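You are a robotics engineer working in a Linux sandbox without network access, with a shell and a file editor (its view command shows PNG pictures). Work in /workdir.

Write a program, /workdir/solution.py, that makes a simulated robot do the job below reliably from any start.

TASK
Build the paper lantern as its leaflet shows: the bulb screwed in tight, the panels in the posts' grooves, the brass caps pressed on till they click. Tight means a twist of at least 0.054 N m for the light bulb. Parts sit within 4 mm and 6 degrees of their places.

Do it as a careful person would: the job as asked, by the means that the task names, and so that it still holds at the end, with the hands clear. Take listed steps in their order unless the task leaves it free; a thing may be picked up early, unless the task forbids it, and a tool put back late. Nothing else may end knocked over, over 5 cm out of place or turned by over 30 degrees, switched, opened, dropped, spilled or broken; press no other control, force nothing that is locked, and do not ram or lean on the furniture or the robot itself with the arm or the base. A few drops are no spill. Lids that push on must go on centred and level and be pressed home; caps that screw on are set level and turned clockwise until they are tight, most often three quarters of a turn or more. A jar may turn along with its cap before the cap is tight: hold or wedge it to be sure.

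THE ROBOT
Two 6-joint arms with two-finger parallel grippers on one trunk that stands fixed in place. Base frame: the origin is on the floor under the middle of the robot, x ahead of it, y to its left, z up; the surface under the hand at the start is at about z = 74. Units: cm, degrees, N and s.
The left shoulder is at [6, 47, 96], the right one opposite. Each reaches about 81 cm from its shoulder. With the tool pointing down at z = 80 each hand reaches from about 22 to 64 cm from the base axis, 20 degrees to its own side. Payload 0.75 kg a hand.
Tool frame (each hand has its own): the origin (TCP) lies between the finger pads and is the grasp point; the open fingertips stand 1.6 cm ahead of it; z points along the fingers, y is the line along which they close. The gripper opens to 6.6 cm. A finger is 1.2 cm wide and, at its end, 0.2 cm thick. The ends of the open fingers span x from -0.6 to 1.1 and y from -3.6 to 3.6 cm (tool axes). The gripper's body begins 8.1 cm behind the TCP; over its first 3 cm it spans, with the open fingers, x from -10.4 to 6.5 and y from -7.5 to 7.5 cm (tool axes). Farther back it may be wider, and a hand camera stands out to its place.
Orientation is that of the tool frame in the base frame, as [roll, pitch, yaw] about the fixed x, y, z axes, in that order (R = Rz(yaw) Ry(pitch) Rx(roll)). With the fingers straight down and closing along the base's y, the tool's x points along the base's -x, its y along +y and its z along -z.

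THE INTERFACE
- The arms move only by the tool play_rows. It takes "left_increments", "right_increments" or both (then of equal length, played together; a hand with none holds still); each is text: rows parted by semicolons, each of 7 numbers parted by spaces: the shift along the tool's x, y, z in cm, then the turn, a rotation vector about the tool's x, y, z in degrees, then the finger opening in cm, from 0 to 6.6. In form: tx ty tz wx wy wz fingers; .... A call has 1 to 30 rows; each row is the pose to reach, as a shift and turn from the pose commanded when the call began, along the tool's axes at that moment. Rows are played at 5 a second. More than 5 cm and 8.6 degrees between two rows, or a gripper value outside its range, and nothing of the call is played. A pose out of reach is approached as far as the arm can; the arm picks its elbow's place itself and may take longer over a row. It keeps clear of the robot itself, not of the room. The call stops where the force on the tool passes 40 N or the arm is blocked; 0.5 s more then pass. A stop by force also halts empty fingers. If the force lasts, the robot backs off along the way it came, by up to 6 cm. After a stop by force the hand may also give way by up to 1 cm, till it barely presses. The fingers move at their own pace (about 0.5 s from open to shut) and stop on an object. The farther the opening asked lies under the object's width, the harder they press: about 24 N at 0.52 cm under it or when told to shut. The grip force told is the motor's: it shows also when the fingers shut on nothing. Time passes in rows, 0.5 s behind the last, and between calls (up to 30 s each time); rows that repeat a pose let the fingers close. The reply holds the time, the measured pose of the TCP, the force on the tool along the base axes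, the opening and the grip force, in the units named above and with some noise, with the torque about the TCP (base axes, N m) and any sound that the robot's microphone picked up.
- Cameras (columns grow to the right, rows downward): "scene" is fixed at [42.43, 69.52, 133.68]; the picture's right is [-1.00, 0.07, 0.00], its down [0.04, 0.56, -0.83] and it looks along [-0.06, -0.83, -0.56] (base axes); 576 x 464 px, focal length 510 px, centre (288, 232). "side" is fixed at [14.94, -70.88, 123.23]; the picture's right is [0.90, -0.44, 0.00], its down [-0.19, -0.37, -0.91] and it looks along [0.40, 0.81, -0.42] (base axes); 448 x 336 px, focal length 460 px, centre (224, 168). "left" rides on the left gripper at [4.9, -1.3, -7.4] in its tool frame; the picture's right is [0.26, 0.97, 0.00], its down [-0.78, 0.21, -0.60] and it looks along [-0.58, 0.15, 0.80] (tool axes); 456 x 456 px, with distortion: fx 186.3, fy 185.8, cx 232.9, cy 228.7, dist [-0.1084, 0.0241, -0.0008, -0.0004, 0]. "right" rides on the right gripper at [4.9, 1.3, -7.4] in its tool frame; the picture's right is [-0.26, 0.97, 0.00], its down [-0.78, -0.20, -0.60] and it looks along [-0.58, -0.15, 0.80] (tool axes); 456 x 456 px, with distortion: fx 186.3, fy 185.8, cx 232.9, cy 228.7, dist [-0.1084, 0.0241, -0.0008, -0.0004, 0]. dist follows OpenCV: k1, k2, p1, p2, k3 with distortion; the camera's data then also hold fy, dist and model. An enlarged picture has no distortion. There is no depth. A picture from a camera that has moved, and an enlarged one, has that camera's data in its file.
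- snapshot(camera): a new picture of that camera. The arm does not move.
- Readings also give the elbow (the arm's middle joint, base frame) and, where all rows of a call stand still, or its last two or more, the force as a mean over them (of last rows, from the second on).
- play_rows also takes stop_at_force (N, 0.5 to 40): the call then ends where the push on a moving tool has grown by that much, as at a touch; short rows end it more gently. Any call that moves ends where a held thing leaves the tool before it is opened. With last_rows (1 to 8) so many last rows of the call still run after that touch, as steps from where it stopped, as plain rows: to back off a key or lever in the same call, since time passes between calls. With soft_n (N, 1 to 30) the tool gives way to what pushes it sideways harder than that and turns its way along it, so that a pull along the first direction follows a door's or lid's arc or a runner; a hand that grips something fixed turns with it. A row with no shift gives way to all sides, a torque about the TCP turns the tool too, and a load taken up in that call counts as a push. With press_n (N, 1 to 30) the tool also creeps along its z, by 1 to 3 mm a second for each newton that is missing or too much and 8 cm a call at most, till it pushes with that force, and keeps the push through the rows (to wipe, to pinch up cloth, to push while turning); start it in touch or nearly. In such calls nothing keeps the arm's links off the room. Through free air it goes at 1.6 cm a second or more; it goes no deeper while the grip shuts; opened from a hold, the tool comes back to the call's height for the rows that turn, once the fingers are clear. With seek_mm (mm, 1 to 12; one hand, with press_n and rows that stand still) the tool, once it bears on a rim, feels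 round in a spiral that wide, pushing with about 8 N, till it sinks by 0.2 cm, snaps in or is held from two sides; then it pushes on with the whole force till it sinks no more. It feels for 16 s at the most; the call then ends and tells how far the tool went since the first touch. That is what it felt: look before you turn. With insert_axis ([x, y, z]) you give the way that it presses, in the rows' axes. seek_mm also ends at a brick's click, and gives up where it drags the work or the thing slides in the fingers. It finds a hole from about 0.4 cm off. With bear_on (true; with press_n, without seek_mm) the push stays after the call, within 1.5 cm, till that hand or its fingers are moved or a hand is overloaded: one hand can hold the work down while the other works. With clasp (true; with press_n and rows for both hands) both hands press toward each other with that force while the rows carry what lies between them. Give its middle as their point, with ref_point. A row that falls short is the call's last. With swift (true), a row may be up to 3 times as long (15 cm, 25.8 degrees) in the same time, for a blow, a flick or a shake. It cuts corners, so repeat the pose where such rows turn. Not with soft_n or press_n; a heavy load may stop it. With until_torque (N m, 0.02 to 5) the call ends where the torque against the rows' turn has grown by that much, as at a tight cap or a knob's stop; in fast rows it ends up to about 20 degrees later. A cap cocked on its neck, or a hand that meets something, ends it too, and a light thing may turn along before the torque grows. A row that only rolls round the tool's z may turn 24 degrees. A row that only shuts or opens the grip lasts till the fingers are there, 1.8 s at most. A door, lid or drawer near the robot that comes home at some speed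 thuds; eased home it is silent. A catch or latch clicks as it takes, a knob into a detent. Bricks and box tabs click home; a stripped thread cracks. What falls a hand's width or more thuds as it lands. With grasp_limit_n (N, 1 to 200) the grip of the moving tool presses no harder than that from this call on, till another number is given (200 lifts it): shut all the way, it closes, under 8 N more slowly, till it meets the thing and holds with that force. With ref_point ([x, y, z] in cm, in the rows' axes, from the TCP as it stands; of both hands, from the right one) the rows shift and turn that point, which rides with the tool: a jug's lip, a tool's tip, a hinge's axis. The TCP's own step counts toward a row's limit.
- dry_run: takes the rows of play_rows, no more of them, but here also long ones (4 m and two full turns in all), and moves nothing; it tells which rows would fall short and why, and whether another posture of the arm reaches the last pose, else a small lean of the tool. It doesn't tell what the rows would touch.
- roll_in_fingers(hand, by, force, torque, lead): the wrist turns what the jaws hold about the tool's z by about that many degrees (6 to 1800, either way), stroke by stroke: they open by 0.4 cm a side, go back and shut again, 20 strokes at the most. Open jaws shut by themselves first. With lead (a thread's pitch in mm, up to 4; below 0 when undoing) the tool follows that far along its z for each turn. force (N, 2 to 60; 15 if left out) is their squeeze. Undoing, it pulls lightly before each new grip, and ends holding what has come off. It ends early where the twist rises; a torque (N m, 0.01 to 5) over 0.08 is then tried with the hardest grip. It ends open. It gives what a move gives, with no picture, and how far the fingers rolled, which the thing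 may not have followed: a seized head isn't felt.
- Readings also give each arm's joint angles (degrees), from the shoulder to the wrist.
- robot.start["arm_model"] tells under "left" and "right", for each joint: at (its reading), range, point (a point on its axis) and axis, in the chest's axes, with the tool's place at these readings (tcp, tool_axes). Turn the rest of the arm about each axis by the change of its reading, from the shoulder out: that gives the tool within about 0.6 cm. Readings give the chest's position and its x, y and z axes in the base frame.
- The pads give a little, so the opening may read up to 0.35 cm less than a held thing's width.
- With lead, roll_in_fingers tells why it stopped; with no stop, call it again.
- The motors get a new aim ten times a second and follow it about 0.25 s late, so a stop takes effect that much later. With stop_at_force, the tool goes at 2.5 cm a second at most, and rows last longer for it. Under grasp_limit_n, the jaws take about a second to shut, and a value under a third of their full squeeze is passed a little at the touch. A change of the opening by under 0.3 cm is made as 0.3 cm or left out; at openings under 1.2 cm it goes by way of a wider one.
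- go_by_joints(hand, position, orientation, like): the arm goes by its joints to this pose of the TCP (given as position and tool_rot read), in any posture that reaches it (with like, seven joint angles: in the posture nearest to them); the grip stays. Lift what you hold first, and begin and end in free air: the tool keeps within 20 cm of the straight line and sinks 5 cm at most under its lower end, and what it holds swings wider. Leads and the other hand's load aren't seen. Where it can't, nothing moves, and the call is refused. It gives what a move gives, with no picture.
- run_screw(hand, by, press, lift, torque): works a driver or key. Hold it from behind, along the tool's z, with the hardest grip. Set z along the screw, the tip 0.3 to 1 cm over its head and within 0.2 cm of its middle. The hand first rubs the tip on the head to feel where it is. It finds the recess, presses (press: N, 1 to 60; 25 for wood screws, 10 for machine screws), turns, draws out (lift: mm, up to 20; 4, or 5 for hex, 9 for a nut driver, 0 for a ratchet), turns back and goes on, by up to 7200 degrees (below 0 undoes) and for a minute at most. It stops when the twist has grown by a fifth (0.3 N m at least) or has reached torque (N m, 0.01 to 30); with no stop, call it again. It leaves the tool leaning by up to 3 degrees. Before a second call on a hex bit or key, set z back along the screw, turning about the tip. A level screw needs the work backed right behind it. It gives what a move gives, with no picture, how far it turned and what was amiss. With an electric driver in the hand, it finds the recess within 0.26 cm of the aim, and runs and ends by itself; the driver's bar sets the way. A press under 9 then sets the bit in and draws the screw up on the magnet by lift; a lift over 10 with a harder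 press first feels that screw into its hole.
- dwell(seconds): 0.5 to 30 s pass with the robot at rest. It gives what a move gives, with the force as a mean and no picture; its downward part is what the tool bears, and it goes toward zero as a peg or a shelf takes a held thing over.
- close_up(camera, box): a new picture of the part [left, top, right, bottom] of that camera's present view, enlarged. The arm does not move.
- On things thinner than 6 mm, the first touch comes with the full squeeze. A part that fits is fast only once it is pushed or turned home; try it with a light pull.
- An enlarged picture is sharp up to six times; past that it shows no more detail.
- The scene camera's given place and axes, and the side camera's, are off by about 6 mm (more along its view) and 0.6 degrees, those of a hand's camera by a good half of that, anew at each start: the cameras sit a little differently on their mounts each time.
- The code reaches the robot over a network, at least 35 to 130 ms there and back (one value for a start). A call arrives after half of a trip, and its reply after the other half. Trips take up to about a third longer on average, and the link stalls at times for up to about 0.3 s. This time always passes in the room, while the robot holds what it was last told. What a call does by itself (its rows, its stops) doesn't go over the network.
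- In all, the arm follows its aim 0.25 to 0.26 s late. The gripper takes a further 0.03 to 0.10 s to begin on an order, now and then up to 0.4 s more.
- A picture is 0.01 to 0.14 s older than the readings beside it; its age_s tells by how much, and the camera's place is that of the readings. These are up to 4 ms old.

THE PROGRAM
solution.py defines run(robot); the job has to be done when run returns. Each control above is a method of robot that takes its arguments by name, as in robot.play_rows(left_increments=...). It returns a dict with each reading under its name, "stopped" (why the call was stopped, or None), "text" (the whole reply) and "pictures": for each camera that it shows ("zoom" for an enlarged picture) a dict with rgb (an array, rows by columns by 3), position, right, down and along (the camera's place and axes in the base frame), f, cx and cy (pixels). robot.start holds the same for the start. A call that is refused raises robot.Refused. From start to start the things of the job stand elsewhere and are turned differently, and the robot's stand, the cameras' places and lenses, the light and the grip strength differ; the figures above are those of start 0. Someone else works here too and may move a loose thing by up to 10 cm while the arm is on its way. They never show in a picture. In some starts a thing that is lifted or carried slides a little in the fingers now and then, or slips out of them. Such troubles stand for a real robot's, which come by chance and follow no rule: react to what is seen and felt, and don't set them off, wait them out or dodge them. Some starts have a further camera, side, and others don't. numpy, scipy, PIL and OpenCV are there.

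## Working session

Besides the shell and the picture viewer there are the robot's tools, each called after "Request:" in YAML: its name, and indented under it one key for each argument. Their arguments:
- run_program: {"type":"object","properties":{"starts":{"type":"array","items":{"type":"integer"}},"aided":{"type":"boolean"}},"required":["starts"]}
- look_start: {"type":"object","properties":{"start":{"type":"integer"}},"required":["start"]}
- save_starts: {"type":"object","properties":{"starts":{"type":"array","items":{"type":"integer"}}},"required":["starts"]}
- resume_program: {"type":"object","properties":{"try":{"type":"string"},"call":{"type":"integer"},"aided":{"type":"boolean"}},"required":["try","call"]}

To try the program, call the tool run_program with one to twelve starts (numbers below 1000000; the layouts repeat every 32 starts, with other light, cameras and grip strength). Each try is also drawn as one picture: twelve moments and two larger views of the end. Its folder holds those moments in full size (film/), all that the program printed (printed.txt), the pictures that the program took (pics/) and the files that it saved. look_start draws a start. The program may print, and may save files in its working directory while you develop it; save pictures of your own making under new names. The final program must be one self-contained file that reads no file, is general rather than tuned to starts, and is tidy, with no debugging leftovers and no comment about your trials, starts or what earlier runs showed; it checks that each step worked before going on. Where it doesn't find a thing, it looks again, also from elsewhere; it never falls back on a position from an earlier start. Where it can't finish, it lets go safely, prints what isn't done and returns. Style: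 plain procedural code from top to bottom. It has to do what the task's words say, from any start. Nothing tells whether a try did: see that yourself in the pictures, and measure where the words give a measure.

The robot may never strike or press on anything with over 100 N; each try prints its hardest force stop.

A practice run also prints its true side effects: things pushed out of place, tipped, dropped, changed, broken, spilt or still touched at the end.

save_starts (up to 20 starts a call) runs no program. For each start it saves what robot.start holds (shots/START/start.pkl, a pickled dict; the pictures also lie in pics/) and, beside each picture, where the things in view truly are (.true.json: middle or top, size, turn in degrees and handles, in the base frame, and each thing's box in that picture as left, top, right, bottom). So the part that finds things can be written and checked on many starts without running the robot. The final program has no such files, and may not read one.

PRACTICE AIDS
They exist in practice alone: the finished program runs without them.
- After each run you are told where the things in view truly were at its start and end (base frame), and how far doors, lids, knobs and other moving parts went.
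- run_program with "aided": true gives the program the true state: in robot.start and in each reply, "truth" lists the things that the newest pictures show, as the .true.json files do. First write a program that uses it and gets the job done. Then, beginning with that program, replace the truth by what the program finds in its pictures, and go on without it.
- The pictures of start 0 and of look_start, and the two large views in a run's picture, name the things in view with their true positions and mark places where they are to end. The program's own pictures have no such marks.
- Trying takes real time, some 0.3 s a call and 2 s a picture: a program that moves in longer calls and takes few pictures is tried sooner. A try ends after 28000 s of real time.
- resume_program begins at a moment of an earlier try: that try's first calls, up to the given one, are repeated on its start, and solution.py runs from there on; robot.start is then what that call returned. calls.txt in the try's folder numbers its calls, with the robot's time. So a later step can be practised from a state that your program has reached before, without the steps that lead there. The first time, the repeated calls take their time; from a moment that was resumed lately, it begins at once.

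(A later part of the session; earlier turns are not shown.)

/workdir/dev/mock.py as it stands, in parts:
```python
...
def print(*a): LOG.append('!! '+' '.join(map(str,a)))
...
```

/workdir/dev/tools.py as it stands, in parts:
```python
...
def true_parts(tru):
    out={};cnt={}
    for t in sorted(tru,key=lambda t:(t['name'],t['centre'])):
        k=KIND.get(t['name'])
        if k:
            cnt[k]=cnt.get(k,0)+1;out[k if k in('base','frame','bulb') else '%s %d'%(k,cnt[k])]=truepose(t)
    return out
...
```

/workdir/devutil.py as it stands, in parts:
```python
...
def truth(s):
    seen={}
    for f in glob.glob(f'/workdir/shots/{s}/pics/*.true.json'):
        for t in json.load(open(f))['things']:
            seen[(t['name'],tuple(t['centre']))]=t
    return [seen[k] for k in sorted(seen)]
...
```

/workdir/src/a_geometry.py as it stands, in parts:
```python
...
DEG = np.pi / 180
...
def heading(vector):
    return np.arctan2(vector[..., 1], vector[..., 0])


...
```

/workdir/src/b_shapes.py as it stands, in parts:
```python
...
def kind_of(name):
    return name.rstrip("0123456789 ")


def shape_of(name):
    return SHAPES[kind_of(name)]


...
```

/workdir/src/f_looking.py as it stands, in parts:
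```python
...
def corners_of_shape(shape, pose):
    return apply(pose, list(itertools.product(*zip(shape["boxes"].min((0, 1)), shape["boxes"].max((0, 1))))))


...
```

```bash
cd /workdir && cat src/j_steps.py
```

```text
# ---------------------------------------------------------------- the bulb

def depth_at(cell, name, place):
    """How far the origin of a part lies below a place."""
    return -(inverse(place) @ pose_of(cell, name))[2, 3]


def set_bulb(cell, name, _):
    hand, k = fetch(cell, name, seat(cell, GOALS["bulb"][0]))
    goal = GOALS["bulb"][0][k]
    bring_over(cell, hand, seat(cell, goal), 4)
    for _ in range(5):
        line_up(cell, hand, "base", [(0, 0, 0)], 0.08)
        hover(cell, hand, shift(0, 0, 1.4) @ seat(cell, goal), 0.15)
        ease_in(cell, hand, (seat(cell, goal), -2 * Z))
        line_up(cell, hand, "base", [(0, 0, 0)], 0.15)
        offset = (inverse(seat(cell, goal)) @ pose_of(cell, name))[:3, 3]
        if offset[2] < 0.45 and np.hypot(*offset[:2]) < 0.45:
            let_go(cell, hand, goal, doubt(0.1, 4), "base")
            return
        ease_in(cell, hand, (shift(0, 0, 3) @ seat(cell, goal), 0 * Z))
    raise RuntimeError("the bulb does not go into its socket")


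def free_stroke(cell, hand, place):
    """The longest turn of the wrist, upright over a place, that has room: its angle and the tool's pose at its start."""
    rolls = np.arange(-150, 151, 10) * DEG
    qs = posture(shoulder(cell, hand), place @ tool_turn(0, 0)) + np.zeros((len(rolls), 1))
    qs[:, 5] = rolls
    tools = forward(shoulder(cell, hand), qs)
    free = (joint_room(qs) > 0) & (clearance(cell, hand, shift(0, 0, -1.2) @ tools, 5.4, room(cell, ["bulb"])) > 0.8)
    length, _, first = max((np.argmin(np.r_[free[k:k + 19], False]), -abs(k - 6), k) for k in range(len(rolls)))
    return (length - 1) * 10 * DEG, tools[first]


def screw_bulb(cell):
    """Turns the bulb stroke by stroke, till it is down on its socket and the wrist feels it hold."""
    over = shift(*apply(pose_of(cell, "bulb"), (0, 0, 5.7)))
    hand = max(HANDS, key=lambda hand: free_stroke(cell, hand, over)[0] + joint_room(
        posture(shoulder(cell, hand), over @ tool_turn(0, 0)) * (1, 1, 1, 1, 1, 0)))
    stroke, tool = free_stroke(cell, hand, over)
    insist(stroke > 0, "there is no room to turn the bulb")
    reach_for(cell, hand, "bulb", inverse(pose_of(cell, "bulb")) @ tool, 3.6)
    tool[:3, 3] = apply(pose_of(cell, "bulb"), (0, 0, 5.7))
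    arm, squeeze = cell["arms"][hand], 9
    rolls = np.linspace(0, stroke, int(stroke / (15 * DEG)) + 2)[:, None] * np.eye(6)[5]
    for count in range(int(14 * np.pi / stroke)):
        set_fingers(cell, hand, 0, grasp_limit_n=squeeze)
        insist(arm["width"] > 2, "the bulb is not between the fingers")
        if count == 0:
            push(cell, hand, [(tool, -1.5 * Z)])
        aim = arm["aim"]
        twist = play(cell, hand, aim + np.r_[rolls, rolls[-1:], rolls[-1:]])[hand + "_ft_torque"][2]
        set_fingers(cell, hand, 5.4)
        play(cell, hand, aim + rolls[::-1])
        loosen(cell, "base", doubt((0.1, 0.1, 0), (0, 0, 6 if twist > 0.08 else 1.5)))
        loosen(cell, "bulb", doubt((0.02, 0.02, 0.2), (1.5, 1.5, 0)))
        insist(sharpen(cell, "bulb", "base", [(0, 0, 7)], 0.06, ["base", "bulb"])["bulb"], "the bulb is not seen")
        down = cell["poses"]["bulb"][2, 3] < BULB_TIGHT + 0.12
        if down and twist > 0.11:
            go_straight(cell, hand, shift(0, 0, BACK) @ pose_of(cell, hand))
            return
        squeeze = min(squeeze + 1.5 * down, 16)
        tool[:3, 3] = apply(pose_of(cell, "bulb"), (0, 0, 5.35))
        if np.abs(pose_of(cell, hand)[:3, 3] - tool[:3, 3]).max() > 0.3:
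            settle(cell, hand, tool, 0.25, tries=2)
    raise RuntimeError("the bulb does not get tight")


# ---------------------------------------------------------------- the posts

def tipped_post(hole, side, inset, height):
    """A post that leans toward one corner of its hole, its lowest point inset from that corner and at a height."""
    lowest = np.r_[0.8 * side, 0]
    lean = from_twist(np.r_[0, 0, 0, 8 * DEG * unit(np.cross(Z, lowest))])
    return hole @ shift(*(0.8 - inset) * side, height) @ lean @ shift(*-lowest)


def tipping_sides(cell, hand, hole):
    """The two corners of a hole that lie toward the hand, the one that leaves the arm more room first."""
    toward = CORNERS[np.argsort(CORNERS @ (inverse(hole) @ tool_for(cell, hand, hole))[:2, 2])[:2]]
    tools = tool_for(cell, hand, np.array([tipped_post(hole, side, 0.3, 1.6) for side in toward]))
    free = clearance(cell, hand, tools, 1.6, room(cell)) + np.minimum(joint_room(posture(shoulder(cell, hand), tools)), 0.1) * 10
    return toward[np.argsort(-free)[[0, int(free.min() > 0.5)]]]


def set_post(cell, name, corner):
    """Dips a corner of the post's foot into the hole, draws it into the hole's corner and rights the post there."""
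    hand, _ = fetch(cell, name, seat(cell, GOALS["post"][corner]))
    bring_over(cell, hand, seat(cell, post_place(corner)), 5)
    for attempt in range(8):
        hole = seat(cell, post_place(corner))
        side = tipping_sides(cell, hand, hole)[attempt % 2]
        go_straight(cell, hand, tool_for(cell, hand, tipped_post(hole, side, 0.3, 3)), hold=1)
        line_up(cell, hand, "base", [(0, 0, 0)], 0.06)
        hole = seat(cell, post_place(corner))
        draw = hole[:3, :2] @ unit(side)
        hover(cell, hand, tipped_post(hole, side, 0.3, 2.5))
        ease_in(cell, hand, (tipped_post(hole, side, 0.25, 1.85), -0.8 * Z),
                (tipped_post(hole, side, 0, 1.6), 0.8 * draw - 1.2 * Z))
        ease_in(cell, hand, (shift(0, 0, 1.5) @ hole, 0.4 * draw - 1.5 * Z))
        if depth_at(cell, name, hole) > -1.65:
            ease_in(cell, hand, (shift(0, 0, 0.8) @ hole, -1.5 * Z))
        if depth_at(cell, name, hole) > -1.2:
            ease_in(cell, hand, (hole, -3 * Z))
            line_up(cell, hand, "base", [(0, 0, 0)], 0.15)
            if depth_at(cell, name, seat(cell, post_place(corner))) > -0.4:
                let_go(cell, hand, post_place(corner), doubt((0.03, 0.03, 0.1), (0.7, 0.7, 1)), "base")
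                return
        ease_in(cell, hand, (shift(0, 0, 3) @ hole, 0 * Z))
    raise RuntimeError(f"{name} does not go into its hole")


# ---------------------------------------------------------------- the panels
# The grooves are hardly wider than a panel, but a post rocks in its hole and rights itself. So an
# edge of the panel tips a post over a little and slides along it, till the groove falls onto the edge.

PANEL_FEET = [(PANEL_HALF, 0, 0), (-PANEL_HALF, 0, 0)]
SWING = 11 * DEG


def rocking_posts(cell, corners):
    """The posts at these corners; they may have rocked since they were last seen."""
    posts = [cell["fitted"]["post", corner % 4] for corner in corners]
    for post in posts:
        loosen(cell, post, doubt((0.02, 0.02, 0), (0.8, 0.8, 1)))
    return posts


def in_grooves(cell, hand, side):
    """Whether both posts stand as close to the held panel as they can only with its edges in their grooves."""
    posts = rocking_posts(cell, (side, side + 1))
    line_up(cell, hand, "base", PANEL_FEET, 0.06, posts)
    feet = apply(pose_of(cell, cell["arms"][hand]["holds"]), PANEL_FEET)
    return all(np.abs(apply(inverse(pose_of(cell, post)), feet)[:, :2]).max(1).min() < 0.74 for post in posts)


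def slide_panel(cell, hand, side, flip, end, ways, pace):
    ease_in(cell, hand, *[(seat(cell, panel_place(side, flip, *way, end)), 0 * Z) for way in ways], pace=pace)


def latch_panel(cell, hand, side, flip, end, sweep):
    """Brings one edge into its groove from the side, swings the other in and lets the second post fall onto it."""
    low, slot = GROOVE_TOP - 1.2, (cell, hand, side, flip, end)
    bring_over(cell, hand, seat(cell, panel_place(side, flip, -0.6, 0, OVER_PINS, SWING, end)), 0.7)
    line_up(cell, hand, "base", PANEL_FEET, 0.08, rocking_posts(cell, (side, side + 1)))
    hover(cell, hand, seat(cell, panel_place(side, flip, -0.6, 0, GROOVE_TOP + 0.8, SWING, end)))
    slide_panel(*slot, [(-0.6, 0, low, SWING)], 0.8)
    slide_panel(*slot, [(0.1, across, low, SWING) for across in (0, sweep, -sweep, 0)], 0.25)
    slide_panel(*slot, [(0.6, 0, low, SWING), (0.6, 0, low, 0)], 0.5)
    for height in (low, low - 1):
        slide_panel(*slot, [(0, across, height, 0) for across in (0, sweep, -sweep, 0)], 0.25)
        if in_grooves(cell, hand, side):
            return True
    return False


def lower_panel(cell, hand, goal):
    """Slides the panel down its grooves. Tells whether nothing held it up."""
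    for height in (8, 4, 0):
        place = seat(cell, shift(0, 0, max(BASE_TOP + height - goal[2, 3], 0)) @ goal)
        ease_in(cell, hand, (place, -Z * (height == 0)), pace=1.0)
        if depth_at(cell, cell["arms"][hand]["holds"], place) < -0.7:
            return False
    return True


def set_panel(cell, name, side):
    hand, k = fetch(cell, name, seat(cell, GOALS["panel"][side]))
    flip = k % 2
    ends = sorted((1, -1), key=lambda end: -joint_room(posture(shoulder(cell, hand), tool_for(
        cell, hand, seat(cell, panel_place(side, flip, -0.6, 0, OVER_PINS, SWING, end))))))
    for attempt in range(6):
        end, sweep = ends[attempt // 2 % 2], 0.4 + 0.1 * (attempt % 2)
        if latch_panel(cell, hand, side, flip, end, sweep) and lower_panel(cell, hand, GOALS["panel"][side][k]):
            let_go(cell, hand, panel_place(side, flip), doubt((0.1, 0.05, 0.3), (0.7, 0.3, 0.3)), "base")
            return
        slide_panel(cell, hand, side, flip, end, [(0, 0, OVER_PINS + 0.7, 0)], 1.0)
    raise RuntimeError(f"{name} does not go into its grooves")


# ---------------------------------------------------------------- the top frame

FRAME_HOLES = np.c_[PITCH * CORNERS, np.zeros(4)]


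def over_pins(cell, place, posts):
    """The place, shifted and turned to where the posts' pins really are."""
    tips = apply(inverse(place), [apply(pose_of(cell, post), (0, 0, POST_TIP)) for post in posts])[:, :2]
    holes = PITCH * np.sign(tips)
    twist = (holes[:, 0] * tips[:, 1] - holes[:, 1] * tips[:, 0]).sum() / (holes ** 2).sum()
    return place @ flat_pose(*tips.mean(0), twist, 0)


def set_top_frame(cell, name, _):
    hand, k = fetch(cell, name, seat(cell, GOALS["frame"][0]))
    goal = GOALS["frame"][0][k]
    bring_over(cell, hand, seat(cell, goal))
    for _ in range(6):
        posts = rocking_posts(cell, range(4))
        line_up(cell, hand, "base", FRAME_HOLES, 0.07, posts)
        place = over_pins(cell, seat(cell, goal), posts)
        hover(cell, hand, shift(0, 0, 2.7) @ place, 0.12, 4)
        ease_in(cell, hand, (shift(0, 0, 1.2) @ place, 0 * Z), pace=0.4)
        if depth_at(cell, name, place) > -1.7:
            ease_in(cell, hand, (place, -2 * Z), pace=0.5)
            line_up(cell, hand, "base", FRAME_HOLES, 0.15)
            if np.abs(apply(inverse(seat(cell, goal)) @ pose_of(cell, name), FRAME_HOLES)[:, 2]).max() < 0.7:
                let_go(cell, hand, goal, doubt((0.2, 0.2, 0.1), (0.5, 0.5, 1.5)), "base")
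                return
        ease_in(cell, hand, (shift(0, 0, 4) @ place, 0 * Z))
    raise RuntimeError("the frame does not go onto the pins")


# ---------------------------------------------------------------- the caps

def on_frame(cell, goal):
    """A cap's goal, shifted to the hole of the frame where that really is."""
    place = seat(cell, goal)
    holes = apply(pose_of(cell, "frame"), FRAME_HOLES + PLATE * Z)
    place[:3, 3] = holes[np.argmin(np.linalg.norm(holes - place[:3, 3], axis=1))]
    return place


def let_sway(cell):
    loosen(cell, "frame", doubt((0.15, 0.15, 0.01), (0.1, 0.1, 0.7)))


def set_cap(cell, name, corner):
    hand, k = fetch(cell, name, seat(cell, GOALS["cap"][corner]))
    goal = GOALS["cap"][corner][k]
    bring_over(cell, hand, seat(cell, goal), RISE["cap"])
    for _ in range(6):
        let_sway(cell)
        line_up(cell, hand, "frame", [(0, 0, 0)], 0.06)
        hover(cell, hand, shift(0, 0, 1.6) @ on_frame(cell, goal), 0.12, 4)
        ease_in(cell, hand, (shift(0, 0, 0.5) @ on_frame(cell, goal), -1.5 * Z), pace=0.5)
        let_sway(cell)
        line_up(cell, hand, "frame", [(0, 0, 0)], 0.1)
        offset = pose_of(cell, name)[:3, 3] - on_frame(cell, goal)[:3, 3]
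        if offset[2] < 0.6 and np.hypot(*offset[:2]) < 0.5:
            place = inverse(pose_of(cell, "frame")) @ shift(0, 0, 0.2) @ on_frame(cell, goal)
            let_go(cell, hand, place, doubt((0.06, 0.06, 0.15), 2), "frame")
            return
        ease_in(cell, hand, (shift(0, 0, RISE["cap"]) @ on_frame(cell, goal), 0 * Z))
    raise RuntimeError(f"{name} does not go onto its pin")


def pressing_grip(cell, name):
    """The hand and the grip, as upright as can be, in which the wrist gives way least to a push downward."""
    options = []
    for hand in HANDS:
        scores = ease_of_taking(cell, hand, name)
        for grip in np.flatnonzero(np.isfinite(scores) & (GRIPS["cap"]["cost"] < 0.01)):
            tool = pose_of(cell, name) @ GRIPS["cap"]["taken"][grip]
            links = link_poses(shoulder(cell, hand), posture(shoulder(cell, hand), tool))
            bending = np.linalg.norm((torques(links, tool[:3, 3], 20 * Z) / STIFFNESS)[3:])
            options.append((scores[grip] - bending / (2 * DEG) - joint_travel(cell, hand, posture(shoulder(cell, hand), tool)) / 200, hand, grip))
    insist(options, f"{name} is out of reach")
    return max(options)[1:]


def press_cap(cell, name):
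    """Presses harder step by step, keeping the cap from drifting sideways, till it is heard to snap home."""
    hand, grip = pressing_grip(cell, name)
    home, snaps = cell["poses"][name], cell["snaps"]
    let_sway(cell)
    take_hold(cell, hand, name, grip)
    place, against = pose_of(cell, name), np.zeros(3)
    for force in (4, 7, 10, 13, 16, 19, 22, 25, 28, 32):
        reply = ease_in(cell, hand, (shift(*against) @ place, -force * Z), pace=0.6)
        if cell["snaps"] > snaps or reply["stopped"]:
            break
        against += (place[:3, 3] - pose_of(cell, name)[:3, 3]) * (1, 1, 0)
    ease_in(cell, hand, (shift(0, 0, -0.2) @ place, -2 * Z), pace=1.2)
    home[2, 3] = PLATE if cell["snaps"] > snaps else PLATE + 0.2
    let_go(cell, hand, home, doubt((0.06, 0.06, 0.1), 2), "frame")
    insist(cell["snaps"] > snaps, f"{name} has not clicked")
```

```bash
cd /workdir && cat dev/harness.py dev/mock.py dev/tools.py build.py lg vw devutil.py dev/lib.py
```

```text
import re,traceback
DEV={'n':0,'t':0,'log':None,'views':0,'t0':time.time(),'last':None,'cell':None}
def say(*a):
    if DEV['log'] is None: DEV['log']=open('log.txt','w');os.makedirs('views',exist_ok=True)
    print('[%d %.0fs]'%(DEV['n'],DEV['t']),*[('%.2f'%x if isinstance(x,float) else x) for x in a],file=DEV['log'],flush=True)
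class Proxy:
    def __init__(s,robot): s.r=robot;s.start=robot.start;s.Refused=robot.Refused
    def __getattr__(s,k):
        def call(**kw):
            try: r=getattr(s.r,k)(**kw)
            except s.Refused as e: say('REFUSED',k,str(e)[:300]);raise
            DEV['n']+=1;DEV['t']=r.get('time_s',DEV['t']);DEV['last']=r
            if k not in('close_up','snapshot'): DEV.setdefault('calls',[]).append((DEV['n'],k,kw,{a:b for a,b in r.items() if a not in('pictures','text','truth')}))
            extra=[l for l in r['text'].splitlines() if not re.match(r'(time_s|left_|right_|chest|left joints|right joints|left joints allow)',l) and l.strip() and 'joints allow' not in l]
            if k not in('close_up','snapshot') and (r['stopped'] or extra): say('   reply',k,(' | '.join(extra) or r['stopped'])[:300])
            return r
        return call
def bare(cell): return dict(copy_of(cell),robot=None,lenses={k:{a:b for a,b in v.items() if a in('camera','dist','focal','centre','size')} for k,v in cell['lenses'].items()})
def checkpoint(cell,label):
    pickle.dump((DEV['n'],label,bare(cell)),open('cp_%04d.pkl'%DEV['n'],'wb'));say('CHECKPOINT',label)
def restore(robot,path):
    n,label,cell=pickle.load(open(path,'rb'));DEV['n']=n;cell['robot']=robot;note(cell,robot.start)
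    for h in HANDS:
        a=cell['arms'][h];a.setdefault('lift',0)
        if 'goal' not in a: a['goal']=joints(cell,h);a['trim']=np.zeros(6)
    cell.setdefault('ceiling',[]);cell.setdefault('reserved',[]);cell.setdefault('lost',{});cell.setdefault('fitted',{('post',0):'post 2',('post',1):'post 1',('post',2):'post 3',('post',3):'post 4'});return cell
_take_view=take_view
def take_view(cell,camera,points):
    v=_take_view(cell,camera,points);v['id']=DEV['n'];v['fits']=[]
    if DEV['log'] is None: say('')
    c=bare(cell);c['doubt']=c['doubt'].astype(np.float32) if 0 else c['doubt'][:6*len(c['slots']),:6*len(c['slots'])]
    pickle.dump((c,v),open('views/%04d.pkl'%v['id'],'wb'));Image.fromarray(v['rgb']).save('views/%04d.jpg'%v['id'],quality=88);return v
_match_shape=match_shape
def match_shape(view,shape,pose,spread,screens=()):
    f=_match_shape(view,shape,pose,spread,screens);DEV.setdefault('fits',[]).append((pose,f));return f
_measure=measure
def measure(cell,view,name,leeway=None):
    DEV['fits']=[];q=_measure(cell,view,name,leeway);F=DEV['fits'];wide=bool(q and len(F)>1 and F[1][1] and F[1][1]['quality']==q);pose,f=F[int(wide)]
    if 'id' in view:
        if f:
            say('   see',view['id'],view['camera'].split()[0],name,'q%.2f n%d s%.0f'%(f['quality'],f['count'],f['surprise']),('WIDER' if wide else '') if q else 'REJECTED',f['twist'][:3],(f['twist'][3:]/DEG).round(1))
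            view['fits'].append((pose@from_twist(f['twist']),f));Image.fromarray(draw(view,view['fits'])).save('views/%04d.jpg'%view['id'],quality=88)
        else: say('   see',view['id'],view['camera'].split()[0],name,'hidden')
    return q
def Q(q): return {k:v and round(float(v),2) for k,v in q.items()}
def brief(T): return '%s yaw %.1f tilt %.1f'%(T[:3,3],heading(T[:3,0] if abs(T[2,2])>.7 else T[:3,2])/DEG,np.arccos(np.clip(T[2,2],-1,1))/DEG)
def guarded(f):
    def run(robot):
        try: f(Proxy(robot))
        except Exception: say(traceback.format_exc());print(traceback.format_exc()[-700:])
        pickle.dump(DEV.get('calls'),open('calls.pkl','wb'))
        say('END real %.0fs cpu %.0fs'%(time.time()-DEV['t0'],time.process_time()))
    return run
import sys;sys.path.insert(0,'/workdir')
from devutil import truth as saved_truth,start as saved_start
def which_start(robot):
    for s in range(32):
        if os.path.exists(f'/workdir/shots/{s}') and np.allclose(saved_start(s)['pictures']['scene']['position'],robot.start['pictures']['scene']['position'],atol=.02): return s

def lean_of(T): return 'lean %d az %d'%(round(np.arccos(-T[2,2])/DEG*(1 if T[2,0]<=0 else -1)),round(heading(T[:3,2])/DEG))
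def rel(cell,name,place):
    t=to_twist(inverse(place)@pose_of(cell,name));return 'mm %s deg %s'%((t[:3]*10).round(1),(t[3:]/DEG).round(1))
def photo(cell,camera,points,r=1): return take_view(cell,camera+' camera',round_about(points,r))

def traced(name,show=None,after=None):
    f=globals()[name]
    def g(cell,*a,**k):
        if show: say(name,*show(cell,*a,**k))
        r=f(cell,*a,**k)
        if after: say('  ->',name,*after(r,cell,*a,**k))
        return r
    globals()[name]=g
def held(cell,h): return cell['arms'][h]['holds']
traced('pick_up',lambda c,h,n,g,*a:(h,n,lean_of(pose_of(c,n)@GRIPS[kind_of(n)]['taken'][g]),'at',GRIPS[kind_of(n)]['held'][g][:3,3],brief(pose_of(c,n))),lambda r,c,h,*a:('width',c['arms'][h]['width']))
traced('put_down',lambda c,h,p:(h,brief(p)))
traced('let_go',lambda c,h,*a:(h,held(c,h),brief(pose_of(c,held(c,h))),lean_of(pose_of(c,h))))
traced('hover',None,lambda r,c,h,p,*a,**k:(rel(c,held(c,h),p),))
traced('ease_in',None,lambda r,c,h,*s,**k:(rel(c,held(c,h),s[-1][0]),'F',s[-1][1],'read',c['arms'][h]['force']))
traced('line_up',None,lambda r,c,h,onto,pts,*a,**k:(Q(r),'sd %.3f'%point_doubt(c,onto,held(c,h),pts),rel(c,held(c,h),pose_of(c,onto))))
traced('best_move',None,lambda r,c,n,p,*a,**k:(n,len(p),'places',r))
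traced('in_grooves',None,lambda r,c,n,posts:(r,[apply(inverse(pose_of(c,p)),apply(pose_of(c,n),[(PANEL_HALF,0,0),(-PANEL_HALF,0,0)]))[:,:2].round(2).tolist() for p in posts]))
# kinematic mock: ideal joints and perception; tests the planning of the whole job
exec(open('/workdir/dev/lib.py').read())
V=os.environ.get('V')
def lean_of(T): return round(np.arccos(-T[2,2])/DEG*(1 if T[2,0]<=0 else -1)),round(heading(T[:3,2])/DEG)
LOG=[];ST={}
def restate_aim(cell,hand): cell['arms'][hand].update(trim=np.zeros(6),way=np.zeros(6),goal=joints(cell,hand),aim=joints(cell,hand))
def follow(cell,hand,way,pace=3,hold=0,opening=None,**k):
    arm=cell['arms'][hand];way=finely(way,.7)
    if opening is not None: arm['width']=arm['opening']=opening
    lim=np.minimum(way-(JOINT_RANGE[0]-DEG*np.array([10,10,8,10,8,8])),JOINT_RANGE[1]+DEG*np.array([10,3,5,10,5,8])-way)
    if lim.min()<0: LOG.append('LIMIT j%d %.0f'%(np.argmin(lim.min(0))+1,lim.min()/DEG))
    b=arm_bodies(hand,link_poses(shoulder(cell,hand),way),arm['width'])
    g=gaps(b[:-2],room(cell,more=arm_at(cell,OTHER[hand],joints(cell,OTHER[hand])))).min()
    if g<.3: LOG.append('CLOSE %.1f in %s'%(g,sys._getframe(3).f_code.co_name))
    ST['len']=ST.get('len',0)+np.linalg.norm(np.diff(way,axis=0)*JOINT_REACH,axis=1).sum()
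    arm['read']=way[-1];arm['goal']=arm['aim']=way[-1];return {'stopped':None}
def give(*a): return np.zeros(6)
def play(cell,hand,aims,opening=None,**k):
    arm=cell['arms'][hand]
    if opening is not None: arm['opening']=opening;arm['width']=opening or (3.3 if sys._getframe(2).f_code.co_name=='screw_bulb' else arm['width']-1.3 if arm['width']>2 else .4)
    if sys._getframe(1).f_code.co_name=='screw_bulb': cell['poses']['bulb']=shift(0,0,BULB_TIGHT)@turn_z(0)
    return {hand+'_ft_torque':[0,0,.2],'stopped':None}
def sharpen(cell,name,against,points,tol,names,*a,**k): return dict.fromkeys(names,.8)
def point_doubt(*a): return 0
def survey(cell): put_truth(cell,ST['truth'])
_pu=take_hold
def take_hold(cell,hand,name,g):
    LOG.append('%s:%s%s'%(hand[0].upper(),name,lean_of(pose_of(cell,name)@GRIPS[kind_of(name)]['taken'][g])));_pu(cell,hand,name,g)
_lg=let_go
def let_go(cell,hand,pose,c,parent=None):
    LOG[-1]+='>%s%s'%('' if parent else '[%.0f,%.0f]'%tuple(pose[:2,3]),lean_of(pose_of(cell,hand)));_lg(cell,hand,pose,c,parent)
_ei=ease_in
def ease_in(cell,hand,*s,**k):
    cell['snaps']+=s[-1][1][2]<-6;return _ei(cell,hand,*s,**k)
_is=is_seated
def is_seated(cell,name,k): return True
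_cs=choose_site
def choose_site(cell):
    t=time.time();s=_cs(cell);LOG.append('SITE (%.1f,%.1f|%.0f) %.1f t%.0f'%(*s[:2,3],heading(s[:3,0])/DEG,site_ease(cell,s),time.time()-t));return s
_fs=screw_bulb
def screw_bulb(cell):
    over=shift(*apply(pose_of(cell,'bulb'),(0,0,5.7)));LOG.append('stroke %d'%(max(free_stroke(cell,h,over)[0] for h in HANDS)/DEG));_fs(cell)
_print=print
def print(*a): LOG.append('!! '+' '.join(map(str,a)))
if __name__=='__main__':
  for s in map(int,sys.argv[1:]):
    LOG.clear();ST.clear();ST['truth']=truth(s);t=time.time();run(Fake(start(s)))
    _print(s,'t%.0f len%.0f'%(time.time()-t,ST['len']),' '.join(l.replace(', ',',') for l in LOG if V or l[1]!=':' or '[' in l),flush=True)
import pickle,time,json,glob,os
from PIL import Image
np.set_printoptions(precision=2,suppress=True,linewidth=200)
KIND={'lantern base':'base','lantern top frame':'frame','lantern post':'post','paper panel':'panel','brass post cap':'cap','light bulb':'bulb'}
def truepose(t):
    n=t['name'];x,y,z=t['centre'];a=t['yaw']*DEG
    if 'bulb' in n: return shift(x,y,z)@turn_z(a+np.pi)@turn_y(t['tilt']*DEG)@shift(0,0,-t['size'][2]/2)
    if 'cap' in n: return shift(x,y,z)@turn_z(a)@turn_y(t['tilt']*DEG)@shift(0,0,-t['size'][2]/2)
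    return flat_pose(x,y,a,z-t['size'][2]/2)
def true_parts(tru):
    out={};cnt={}
    for t in sorted(tru,key=lambda t:(t['name'],t['centre'])):
        k=KIND.get(t['name'])
        if k:
            cnt[k]=cnt.get(k,0)+1;out[k if k in('base','frame','bulb') else '%s %d'%(k,cnt[k])]=truepose(t)
    return out
def put_truth(cell,tru):
    P=true_parts(tru)
    for n,T in P.items():
        k=kind_of(n);set_frame(cell,n,T,{'panel':doubt((.05,.3,.03),(2,.2,.5)),'cap':doubt(.06,1),'bulb':doubt(.2,2),'post':doubt((.05,.05,.03),(.3,.3,1))}.get(k,doubt((.05,.05,.01),(.05,.05,.5))))
    p=P['post 1'][:3,3];set_frame(cell,'post rack',flat_pose(p[0],p[1]+7.8,0),doubt(.05,.1));set_frame(cell,'panel rack',flat_pose(p[0]+18,p[1]+12.3,0),doubt(.05,.1))
    if 'set_scenery' in globals(): set_scenery(cell)
def loadpic(f):
    p=json.load(open(f[:-4]+'.json'));p['rgb']=np.array(Image.open(f).convert('RGB'));return p
def draw(view,items,scale=1):
    im=cv2.resize(view['rgb'],None,fx=scale,fy=scale,interpolation=cv2.INTER_CUBIC)
    for pose,fit in items:
        px=(to_pixels(view,apply(pose,fit['samples'][0]))+0.5)*scale-0.5
        for p,a in zip(px,fit['agree']): cv2.circle(im,tuple(np.round(p*8).astype(int)),6,(0,255,0) if a>0.4 else (255,0,0),-1,cv2.LINE_AA,3)
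    return im
def drawboxes(im,view,cam,bodies,col=(0,255,255),scale=1):
    for pose,boxes in bodies:
        for lo,hi in boxes:
            for l in prism(np.array([hi[:2],(lo[0],hi[1]),lo[:2],(hi[0],lo[1])]),lo[2],hi[2]):
                P=apply(inverse(cam)@pose,np.linspace(l[0],l[1],6))
                if (P[:,2]>1).all(): cv2.polylines(im,[np.round(((to_pixels(view,P)+.5)*scale-.5)*8).astype(np.int32)],False,col,1,cv2.LINE_AA,3)
    return im
def grid(ims,cols,out='/tmp/m.png',size=None):
    if size: ims=[cv2.resize(i,None,fx=size/max(i.shape[:2]),fy=size/max(i.shape[:2]),interpolation=cv2.INTER_AREA) for i in ims]
    h=max(i.shape[0] for i in ims);w=max(i.shape[1] for i in ims);W=np.zeros((h*((len(ims)+cols-1)//cols),w*cols,3),np.uint8)
    for k,i in enumerate(ims): W[k//cols*h:k//cols*h+i.shape[0],k%cols*w:k%cols*w+i.shape[1]]=i
    Image.fromarray(W).save(out)
class Fake:
    Refused=ValueError
    def __init__(s,st): s.start=st
def loadview(run,n):
    c,v=pickle.load(open(glob.glob(f'/workdir/runs/{run}*/views/%04d.pkl'%n)[0],'rb'));P=np.zeros((216,216));k=len(c['doubt']);P[:k,:k]=c['doubt'];c['doubt']=P;return c,v
def rect(v,pose,o,ex,ey,W,H,s=40):
    u,w=np.meshgrid(np.arange(W*s)/s,np.arange(H*s)/s);P=np.array(o)+u[...,None]*np.array(ex)+w[...,None]*np.array(ey)
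    px=to_pixels(v,apply(pose,P.reshape(-1,3))).reshape(P.shape[:2]+(2,)).astype(np.float32)
    im=cv2.remap(v['rgb'],px[...,0],px[...,1],cv2.INTER_CUBIC)
    for k in range(W): cv2.line(im,(k*s,0),(k*s,8),(0,255,255))
    for k in range(H): cv2.line(im,(0,k*s),(8,k*s),(0,255,255))
    return im
"""build.py            -> final solution.py
build.py dev/x.py ..  -> development build with the harness and these scripts appended"""
import sys,glob
text=''.join(open(f).read() for f in sorted(glob.glob('/workdir/src/*.py')))
if len(sys.argv)>1:
    text+='\n'+''.join(open(f).read()+'\n' for f in ['/workdir/dev/tools.py','/workdir/dev/harness.py']+sys.argv[1:])
compile(text,'solution.py','exec');open('/workdir/solution.py','w').write(text);print(len(text.splitlines()),'lines')
#!/bin/bash
# lg RUN [see] : the log of a run, without the ordinary sightings
for f in /workdir/runs/$1*/log.txt; do echo "== $f"; if [ -n "$2" ]; then cat $f; else awk '!/   see /||/REJECTED|WIDER/' $f; fi | sed 's/np.float64//g' | cut -c1-230; done
#!/usr/bin/env python3
# mv RUN cols size n n n ... : montage of logged views -> /tmp/m.png
import sys,glob,numpy as np,cv2
from PIL import Image
run,cols,size=sys.argv[1],int(sys.argv[2]),int(sys.argv[3]);ims=[]
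for n in sys.argv[4:]:
    raw=n.endswith('r');n=int(n.rstrip('r'))
    if raw:
        import pickle;im=pickle.load(open(glob.glob(f'/workdir/runs/{run}*/views/{n:04d}.pkl')[0],'rb'))[1]['rgb']
    else: im=np.array(Image.open(glob.glob(f'/workdir/runs/{run}*/views/{n:04d}.jpg')[0]))
    s=size/max(im.shape[:2]);im=cv2.resize(im,None,fx=s,fy=s,interpolation=cv2.INTER_AREA if s<1 else cv2.INTER_CUBIC);cv2.putText(im,str(n),(3,14),0,.5,(255,255,0),1);ims.append(im)
h=max(i.shape[0] for i in ims);w=max(i.shape[1] for i in ims);W=np.zeros((h*((len(ims)+cols-1)//cols),w*cols,3),np.uint8)
for k,i in enumerate(ims): W[k//cols*h:k//cols*h+i.shape[0],k%cols*w:k%cols*w+i.shape[1]]=i
Image.fromarray(W).save('/tmp/m.png')
import json,glob,pickle,numpy as np
def truth(s):
    seen={}
    for f in glob.glob(f'/workdir/shots/{s}/pics/*.true.json'):
        for t in json.load(open(f))['things']:
            seen[(t['name'],tuple(t['centre']))]=t
    return [seen[k] for k in sorted(seen)]
def start(s): return pickle.load(open(f'/workdir/shots/{s}/start.pkl','rb'))
import sys,glob,pickle,time,json,os
sys.path.insert(0,'/workdir')
for _f in sorted(glob.glob('/workdir/src/*.py')): exec(compile(open(_f).read(),_f,'exec'))
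exec(open('/workdir/dev/tools.py').read())
from devutil import truth,start
```

View /workdir/start0/pics/000_scene.png

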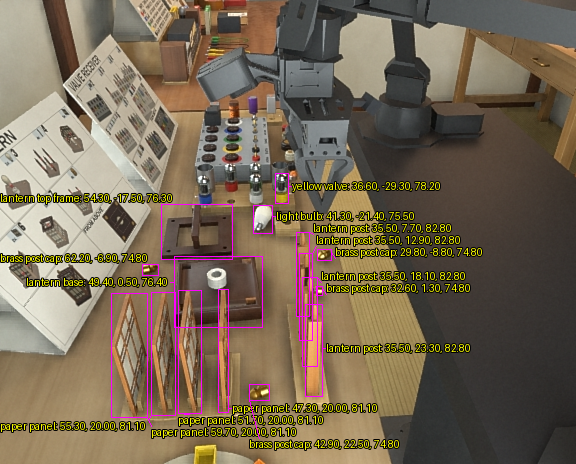

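```bash
cd /workdir && (V=1 OMP_NUM_THREADS=1 python3 dev/mock.py 2 3 4 5 6 7 > /tmp/mockA.txt 2>&1 &) ; V=1 OMP_NUM_THREADS=1 python3 dev/mock.py 8 9 10 11 12 13 14 15 > /tmp/mockB.txt 2>&1; cat /tmp/mockA.txt /tmp/mockB.txt | cut -c1-1500
```

```text
2 t68 len3185 SITE (45.5,6.5|0) -73.9 t16 L:base(15,-37)>[46,6](15,-90) R:bulb(29,-69)>(-50,90) stroke 100 L:post 2(30,180)>(30,-90) R:post 1(40,90)>(40,90) L:post 4(30,-90)>(30,0) L:post 3(30,180)>(30,-90) L:panel 2(-10,90)>(-10,-90) L:panel 3(-10,-90)>(-10,0) L:panel 4(-40,-90)>(-40,-90) L:panel 1(-40,-90)>(-40,0) R:frame(10,83)>[53,-14](10,-30) R:frame(50,-30)>(50,90) R:cap 2(-30,-156)>(60,0) L:cap 2(10,-60)>(10,-60) R:cap 1(10,-155)>[36,-8](10,0) R:cap 1(40,0)>(-50,30) L:cap 1(0,0)>(0,45) !! Trouble: cap 3 is out of reach. !! Trouble: cap 3 is out of reach. !! Trouble: cap 3 is out of reach. !! Trouble: cap 3 is out of reach. !! Trouble: cap 3 is out of reach. !! Stopped: a step has failed again and again. !! Not done: cap.
3 t97 len3921 SITE (30.0,-9.0|0) -29.0 t23 R:cap 1(0,-164)>[43,-21](0,119) !! Trouble: bulb cannot be moved out of the way. R:bulb(49,71)>[38,10](49,107) R:base(30,34)>[30,-9](30,105) R:bulb(29,110)>[56,-4](29,20) R:bulb(39,0)>(-40,90) stroke 150 L:post 4(30,180)>(30,-90) L:post 3(30,180)>(30,0) R:post 1(10,90)>(10,0) R:post 2(30,0)>(30,90) L:panel 2(-30,-90)>(-30,-90) L:panel 3(-30,-90)>(-30,0) L:panel 4(-40,-90)>(-40,-90) R:panel 1(50,90)>(50,0) R:frame(10,84)>(10,-90) R:cap 1(20,60)>(-70,135) R:cap 1(0,0)>(0,25) R:cap 2(-40,-150)>(50,90) R:cap 2(0,180)>(0,-159) R:cap 3(-40,121)>[48,0](-40,90) L:cap 3(30,-90)>(-60,-30) R:cap 3(0,90)>(0,72) R:cap 4(-10,153)>[46,-6](-10,90) L:cap 4(40,-75)>(-50,-120) R:cap 4(0,90)>(0,131) !! The lantern is built.
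4 t25 len292 SITE (45.5,6.5|0) -16.5 t12 L:base(15,-12)>[46,6](15,-90) !! Trouble: bulb is out of reach. !! Trouble: bulb is out of reach. !! Trouble: bulb is out of reach. !! Trouble: bulb is out of reach. !! Trouble: bulb is out of reach. !! Stopped: a step has failed again and again. !! Not done: bulb,post,panel,frame,cap.
5 t31 len96 SITE (47.5,8.6|99) -43.4 t17 !! Trouble: bulb is out of reach. !! Trouble: bulb is out of reach. !! Trouble: bulb is out of reach. !! Trouble: bulb is out of reach. !! Trouble: bulb is out of reach. !! Stopped: a step has failed again and again. !! Not done: bulb,post,panel,frame,cap.
6 t31 len340 SITE (45.5,6.5|0) -16.3 t15 L:base(15,-29)>[46,6](15,-90) !! Trouble: bulb is out of reach. !! Trouble: bulb is out of reach. !! Trouble: bulb is out of reach. !! Trouble: bulb is out of reach. !! Trouble: bulb is out of reach. !! Stopped: a step has failed again and again. !! Not done: bulb,post,panel,frame,cap.
7 t77 len3926 SITE (30.0,-9.0|0) -29.8 t18 R:bulb(9,-29)>[44,-19](9,-90) R:cap 1(-10,-139)>[42,-26](-10,-90) R:base(30,48)>[30,-9](30,150) R:bulb(19,-90)>(-60,120) stroke 150 L:post 4(30,180)>(30,-90) L:post 3(30,180)>(30,0) R:post 1(10,90)>(10,0) R:post 2(30,0)>(30,90) L:panel 3(-30,-90)>(-30,-90) L:panel 2(-30,-90)>(-30,0) L:panel 4(-40,-90)>(-40,-90) R:panel 1(50,90)>(50,0) R:frame(10,-15)>(10,-180) R:cap 3(20,75)>(-70,135) R:cap 3(0,0)>(0,25) R:cap 1(-20,-90)>[46,-4](-20,90) L:cap 1(40,-90)>(-50,-30) R:cap 1(0,90)>(0,131) R:cap 2(20,-106)>[53,-7](20,30) L:cap 2(-40,-60)>(50,-135) L:cap 2(0,180)>(0,-97) R:cap 4(20,-133)>[55,-15](20,30) R:cap 4(30,105)>(-60,0) R:cap 4(0,90)>(0,72) !! The lantern is built.
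8 t33 len1615 SITE (53.0,-19.5|0) -50.8 t21 R:base(0,-118)>[53,-20](0,51) R:bulb(-19,-156)>(60,60) stroke 180 R:post 3(30,0)>(30,90) R:post 2(30,0)>(30,90) R:post 1(30,0)>(30,0) R:post 4(30,0)>(30,90) R:panel 1(30,90)>(30,0) R:panel 2(30,90)>(30,0) R:panel 3(50,90)>(50,90) !! Trouble: panel 4 is out of reach. !! Trouble: panel 4 is out of reach. !! Trouble: panel 4 is out of reach. !! Trouble: panel 4 is out of reach. !! Trouble: panel 4 is out of reach. !! Stopped: a step has failed again and again. !! Not done: panel,frame,cap.
9 t50 len1976 SITE (35.0,-25.5|0) -52.5 t23 R:bulb(11,59)>[62,-40](11,-90) R:base(15,-20)>[35,-26](15,105) R:bulb(11,-90)>[52,-11](11,-90) R:bulb(39,90)>(-40,75) stroke 180 R:post 1(30,90)>(30,0) R:post 3(30,0)>(30,0) R:post 2(30,0)>(30,-90) R:post 4(30,0)>(30,90) R:panel 1(-30,90)>(-30,0) R:panel 2(-30,90)>(-30,90) R:panel 3(-50,90)>(-50,0) !! Trouble: panel 4 is out of reach. !! Trouble: panel 4 is out of reach. !! Trouble: panel 4 is out of reach. !! Trouble: panel 4 is out of reach. !! Trouble: panel 4 is out of reach. !! Stopped: a step has failed again and again. !! Not done: panel,frame,cap.
10 t77 len3944 SITE (30.0,-9.0|0) -28.3 t19 R:bulb(-1,96)>[55,-32](-1,60) R:cap 3(0,99)>[49,-10](0,-162) L:base(15,-70)>[30,-9](15,-75) R:bulb(-9,-120)>(70,105) stroke 150 L:post 4(30,180)>(30,-90) L:post 3(30,180)>(30,0) R:post 1(10,90)>(10,0) R:post 2(30,0)>(30,90) L:panel 3(-30,-90)>(-30,-90) L:panel 2(-30,-90)>(-30,0) L:panel 4(-40,-90)>(-40,-90) R:panel 1(50,90)>(50,0) R:frame(10,-19)>(10,-180) R:cap 4(30,1)>(-60,-30) R:cap 4(0,90)>(0,-148) R:cap 3(20,15)>(-70,30) R:cap 3(0,90)>(0,153) L:cap 1(10,-1)>[44,3](10,-60) R:cap 1(40,105)>(-50,135) R:cap 1(0,0)>(0,25) L:cap 2(-20,-162)>[50,2](-20,0) L:cap 2(30,-90)>(-60,-90) R:cap 2(0,90)>(0,131) !! The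 lantern is built.
11 t42 len535 SITE (45.5,6.5|0) -19.9 t17 R:cap 2(-40,87)>[30,-1](50,90) L:base(15,-48)>[46,6](15,15) !! Trouble: bulb is out of reach. !! Trouble: bulb is out of reach. !! Trouble: bulb is out of reach. !! Trouble: bulb is out of reach. !! Trouble: bulb is out of reach. !! Stopped: a step has failed again and again. !! Not done: bulb,post,panel,frame,cap.
12 t53 len2002 SITE (40.5,-4.5|0) -33.0 t15 R:cap 4(-40,114)>[42,-20](50,-30) R:cap 2(0,171)>[39,-19](0,118) R:base(30,45)>[40,-4](30,75) R:bulb(19,-79)>(-60,30) stroke 180 L:post 4(30,180)>(30,-90) L:post 3(30,-90)>(30,0) R:post 1(20,90)>(20,90) R:post 2(30,0)>(30,90) L:panel 2(-30,-90)>(-30,-90) L:panel 3(-30,-90)>(-30,0) L:panel 1(-50,-90)>(-50,-90) !! Trouble: panel 4 is out of reach. !! Trouble: panel 4 is out of reach. !! Trouble: panel 4 is out of reach. !! Trouble: panel 4 is out of reach. !! Trouble: panel 4 is out of reach. !! Stopped: a step has failed again and again. !! Not done: panel,frame,cap.
13 t38 len375 SITE (45.5,6.5|0) -21.5 t14 R:cap 3(-30,24)>[34,-9](-30,-60) R:base(30,74)>[46,6](30,75) !! Trouble: bulb is out of reach. !! Trouble: bulb is out of reach. !! Trouble: bulb is out of reach. !! Trouble: bulb is out of reach. !! Trouble: bulb is out of reach. !! Stopped: a step has failed again and again. !! Not done: bulb,post,panel,frame,cap.
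14 t60 len2666 SITE (42.0,1.5|0) -47.8 t16 R:base(15,58)>[42,2](15,60) R:bulb(-29,-67)>(50,90) stroke 180 R:post 1(30,90)>(30,90) R:post 2(30,0)>(30,90) L:post 4(30,-90)>(30,0) L:post 3(10,180)>(10,-90) L:panel 2(-20,-90)>(-20,0) L:panel 4(-20,-90)>(-20,-90) L:panel 1(-40,-90)>(-40,-90) L:panel 3(60,-90)>(60,0) R:frame(30,7)>(30,90) L:cap 1(-20,-176)>(70,-120) L:cap 1(10,-45)>(10,-45) R:cap 2(40,115)>[27,-9](40,90) L:cap 2(50,-90) !! Trouble: no free way. L:cap 2(50,-90) !! Trouble: no free way. L:cap 2(50,-90) !! Trouble: no free way. L:cap 2(50,-90) !! Trouble: no free way. L:cap 2(50,-90) !! Trouble: no free way. !! Stopped: a step has failed again and again. !! Not done: cap.
15 t67 len3816 SITE (40.5,6.5|0) -15.6 t17 L:base(15,-6)>[40,6](15,-90) L:bulb(39,-6)>[47,-9](39,-12) R:bulb(-19,-30)>(60,90) stroke 110 L:post 2(30,180)>(30,-90) R:post 1(30,90)>(30,90) L:post 4(30,-90)>(30,0) L:post 3(10,0)>(10,90) L:panel 2(0,90)>(0,98) L:panel 4(0,-90)>(0,-15) L:panel 3(-30,-90)>(-30,-90) L:panel 1(-30,-90)>(-30,0) R:frame(30,14)>(30,90) R:cap 3(20,-77)>(-70,30) L:cap 3(0,90)>(0,105) R:cap 2(40,88)>(-50,90) R:cap 2(30,60)>(30,60) R:cap 1(0,20)>[49,-16](0,35) R:cap 1(20,60)>(-70,15) L:cap 1(0,-90)>(0,-81) R:cap 4(-40,54)>[47,-21](-40,-60) R:cap 4(-10,-135)>[52,-15](-10,-30) R:cap 4(-40,-30)>[27,-6](50,150) !! Trouble: cap 4 cannot be brought to its place. L:cap 4(0,0)>(0,-91) L:cap 4(0,-90)>(0,-160) !! The lantern is built.
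```

```bash
cd /workdir
cat > /tmp/lay.py <<'EOF'
exec(open('/workdir/dev/lib.py').read())
for s in range(16):
    P=true_parts(truth(s)); p=P['post 1'][:3,3]+(0,7.8,0)
    print(s,'rack',p[:2],' '.join('%s(%.1f,%.1f|%.0f)'%(n.replace(' ',''),*(corners_of_shape(shape_of(n),T).mean(0)[:2]),heading(T[:3,0] if abs(T[2,2])>.7 else T[:3,2])/DEG) for n,T in P.items() if kind_of(n) not in('post','panel')))
EOF
OMP_NUM_THREADS=1 python3 /tmp/lay.py
```

```text
0 rack [35.5 15.5] cap1(29.8,-8.8|36) cap2(32.6,1.3|-7) cap3(42.9,22.5|21) cap4(62.2,-6.9|-163) base(49.4,0.5|94) frame(54.3,-17.5|-88) bulb(41.3,-21.4|-108)
1 rack [35.5 -4.5] cap1(37.3,-18.5|-93) cap2(38.3,-30.0|-10) cap3(41.8,6.1|105) cap4(43.0,-27.9|-53) base(54.1,-18.1|-177) frame(55.1,-36.8|-112) bulb(31.8,-36.8|-109)
2 rack [35.5 15.5] cap1(30.6,-4.7|25) cap2(31.2,-12.1|54) cap3(40.0,-20.6|67) cap4(62.8,-3.3|-24) base(49.7,3.8|143) frame(52.0,-16.2|-97) bulb(39.2,-13.3|111)
3 rack [30.5 10.5] cap1(36.2,-12.8|-29) cap2(39.0,-27.0|0) cap3(40.9,-9.5|121) cap4(41.7,-17.3|153) base(53.0,-2.2|19) frame(53.3,-20.4|-96) bulb(39.3,2.0|-126)
4 rack [35.5 15.5] cap1(30.7,3.2|84) cap2(32.2,-0.8|5) cap3(34.1,-11.6|112) cap4(42.1,23.9|54) base(47.7,3.8|-102) frame(48.7,-15.7|-4) bulb(60.3,6.6|80)
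5 rack [35.5 20.5] cap1(29.9,25.1|36) cap2(33.9,-4.3|4) cap3(43.3,20.2|136) cap4(67.2,8.1|142) base(47.5,8.6|99) frame(50.4,-13.2|-177) bulb(61.4,-4.5|75)
6 rack [35.5 15.5] cap1(28.7,7.7|-66) cap2(34.2,-6.2|75) cap3(42.8,-20.8|-126) cap4(63.8,-7.2|177) base(49.7,3.4|61) frame(53.3,-14.9|-90) bulb(35.5,-14.0|2)
7 rack [30.5 10.5] cap1(26.0,-10.4|-139) cap2(36.8,-27.0|-16) cap3(39.4,-21.5|-105) cap4(54.7,-31.2|137) base(53.5,-0.7|-102) frame(53.0,-18.8|165) bulb(38.1,-6.9|151)
8 rack [35.5 -4.5] cap1(30.1,7.8|-2) cap2(38.3,-31.6|-142) cap3(39.6,-19.5|-23) cap4(41.7,-0.4|-117) base(53.7,-17.5|-133) frame(57.8,-38.6|-89) bulb(42.1,-38.6|24)
9 rack [35.5 -4.5] cap1(34.2,11.9|117) cap2(41.8,-11.8|-69) cap3(42.2,-1.0|20) cap4(42.4,5.2|-109) base(56.0,-16.3|-125) frame(52.6,-35.4|-96) bulb(38.5,-26.8|59)
10 rack [30.5 10.5] cap1(30.0,26.5|-31) cap2(35.3,5.5|-87) cap3(37.6,-10.4|99) cap4(53.8,-10.2|-179) base(47.3,0.6|-175) frame(47.6,-21.9|-19) bulb(31.4,-8.0|96)
11 rack [35.5 15.5] cap1(34.1,-9.7|-156) cap2(40.7,1.0|-93) cap3(43.3,-9.9|-25) cap4(44.3,-21.7|-77) base(52.7,3.0|27) frame(58.6,-17.8|-104) bulb(31.4,-21.2|86)
12 rack [30.5 10.5] cap1(32.1,-17.7|87) cap2(35.2,-9.4|171) cap3(36.0,8.3|7) cap4(36.4,-0.3|-51) base(51.8,-2.5|150) frame(54.6,-23.7|-98) bulb(36.7,-28.1|101)
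13 rack [35.5 15.5] cap1(28.3,15.4|30) cap2(30.6,0.2|121) cap3(37.6,1.0|24) cap4(62.3,-5.6|78) base(50.0,-0.4|179) frame(53.1,-17.3|9) bulb(29.3,-25.6|30)
14 rack [30.5 10.5] cap1(27.9,32.7|4) cap2(30.9,-5.8|115) cap3(31.2,-17.9|-138) cap4(60.6,0.8|99) base(48.0,-2.2|-92) frame(52.6,-21.3|-173) bulb(39.5,-24.4|113)
15 rack [30.5 15.5] cap1(25.6,-2.0|65) cap2(27.2,-9.4|-122) cap3(38.4,-12.2|103) cap4(60.3,-4.4|159) base(40.8,0.3|174) frame(51.2,-18.0|-166) bulb(58.9,4.7|156)
```

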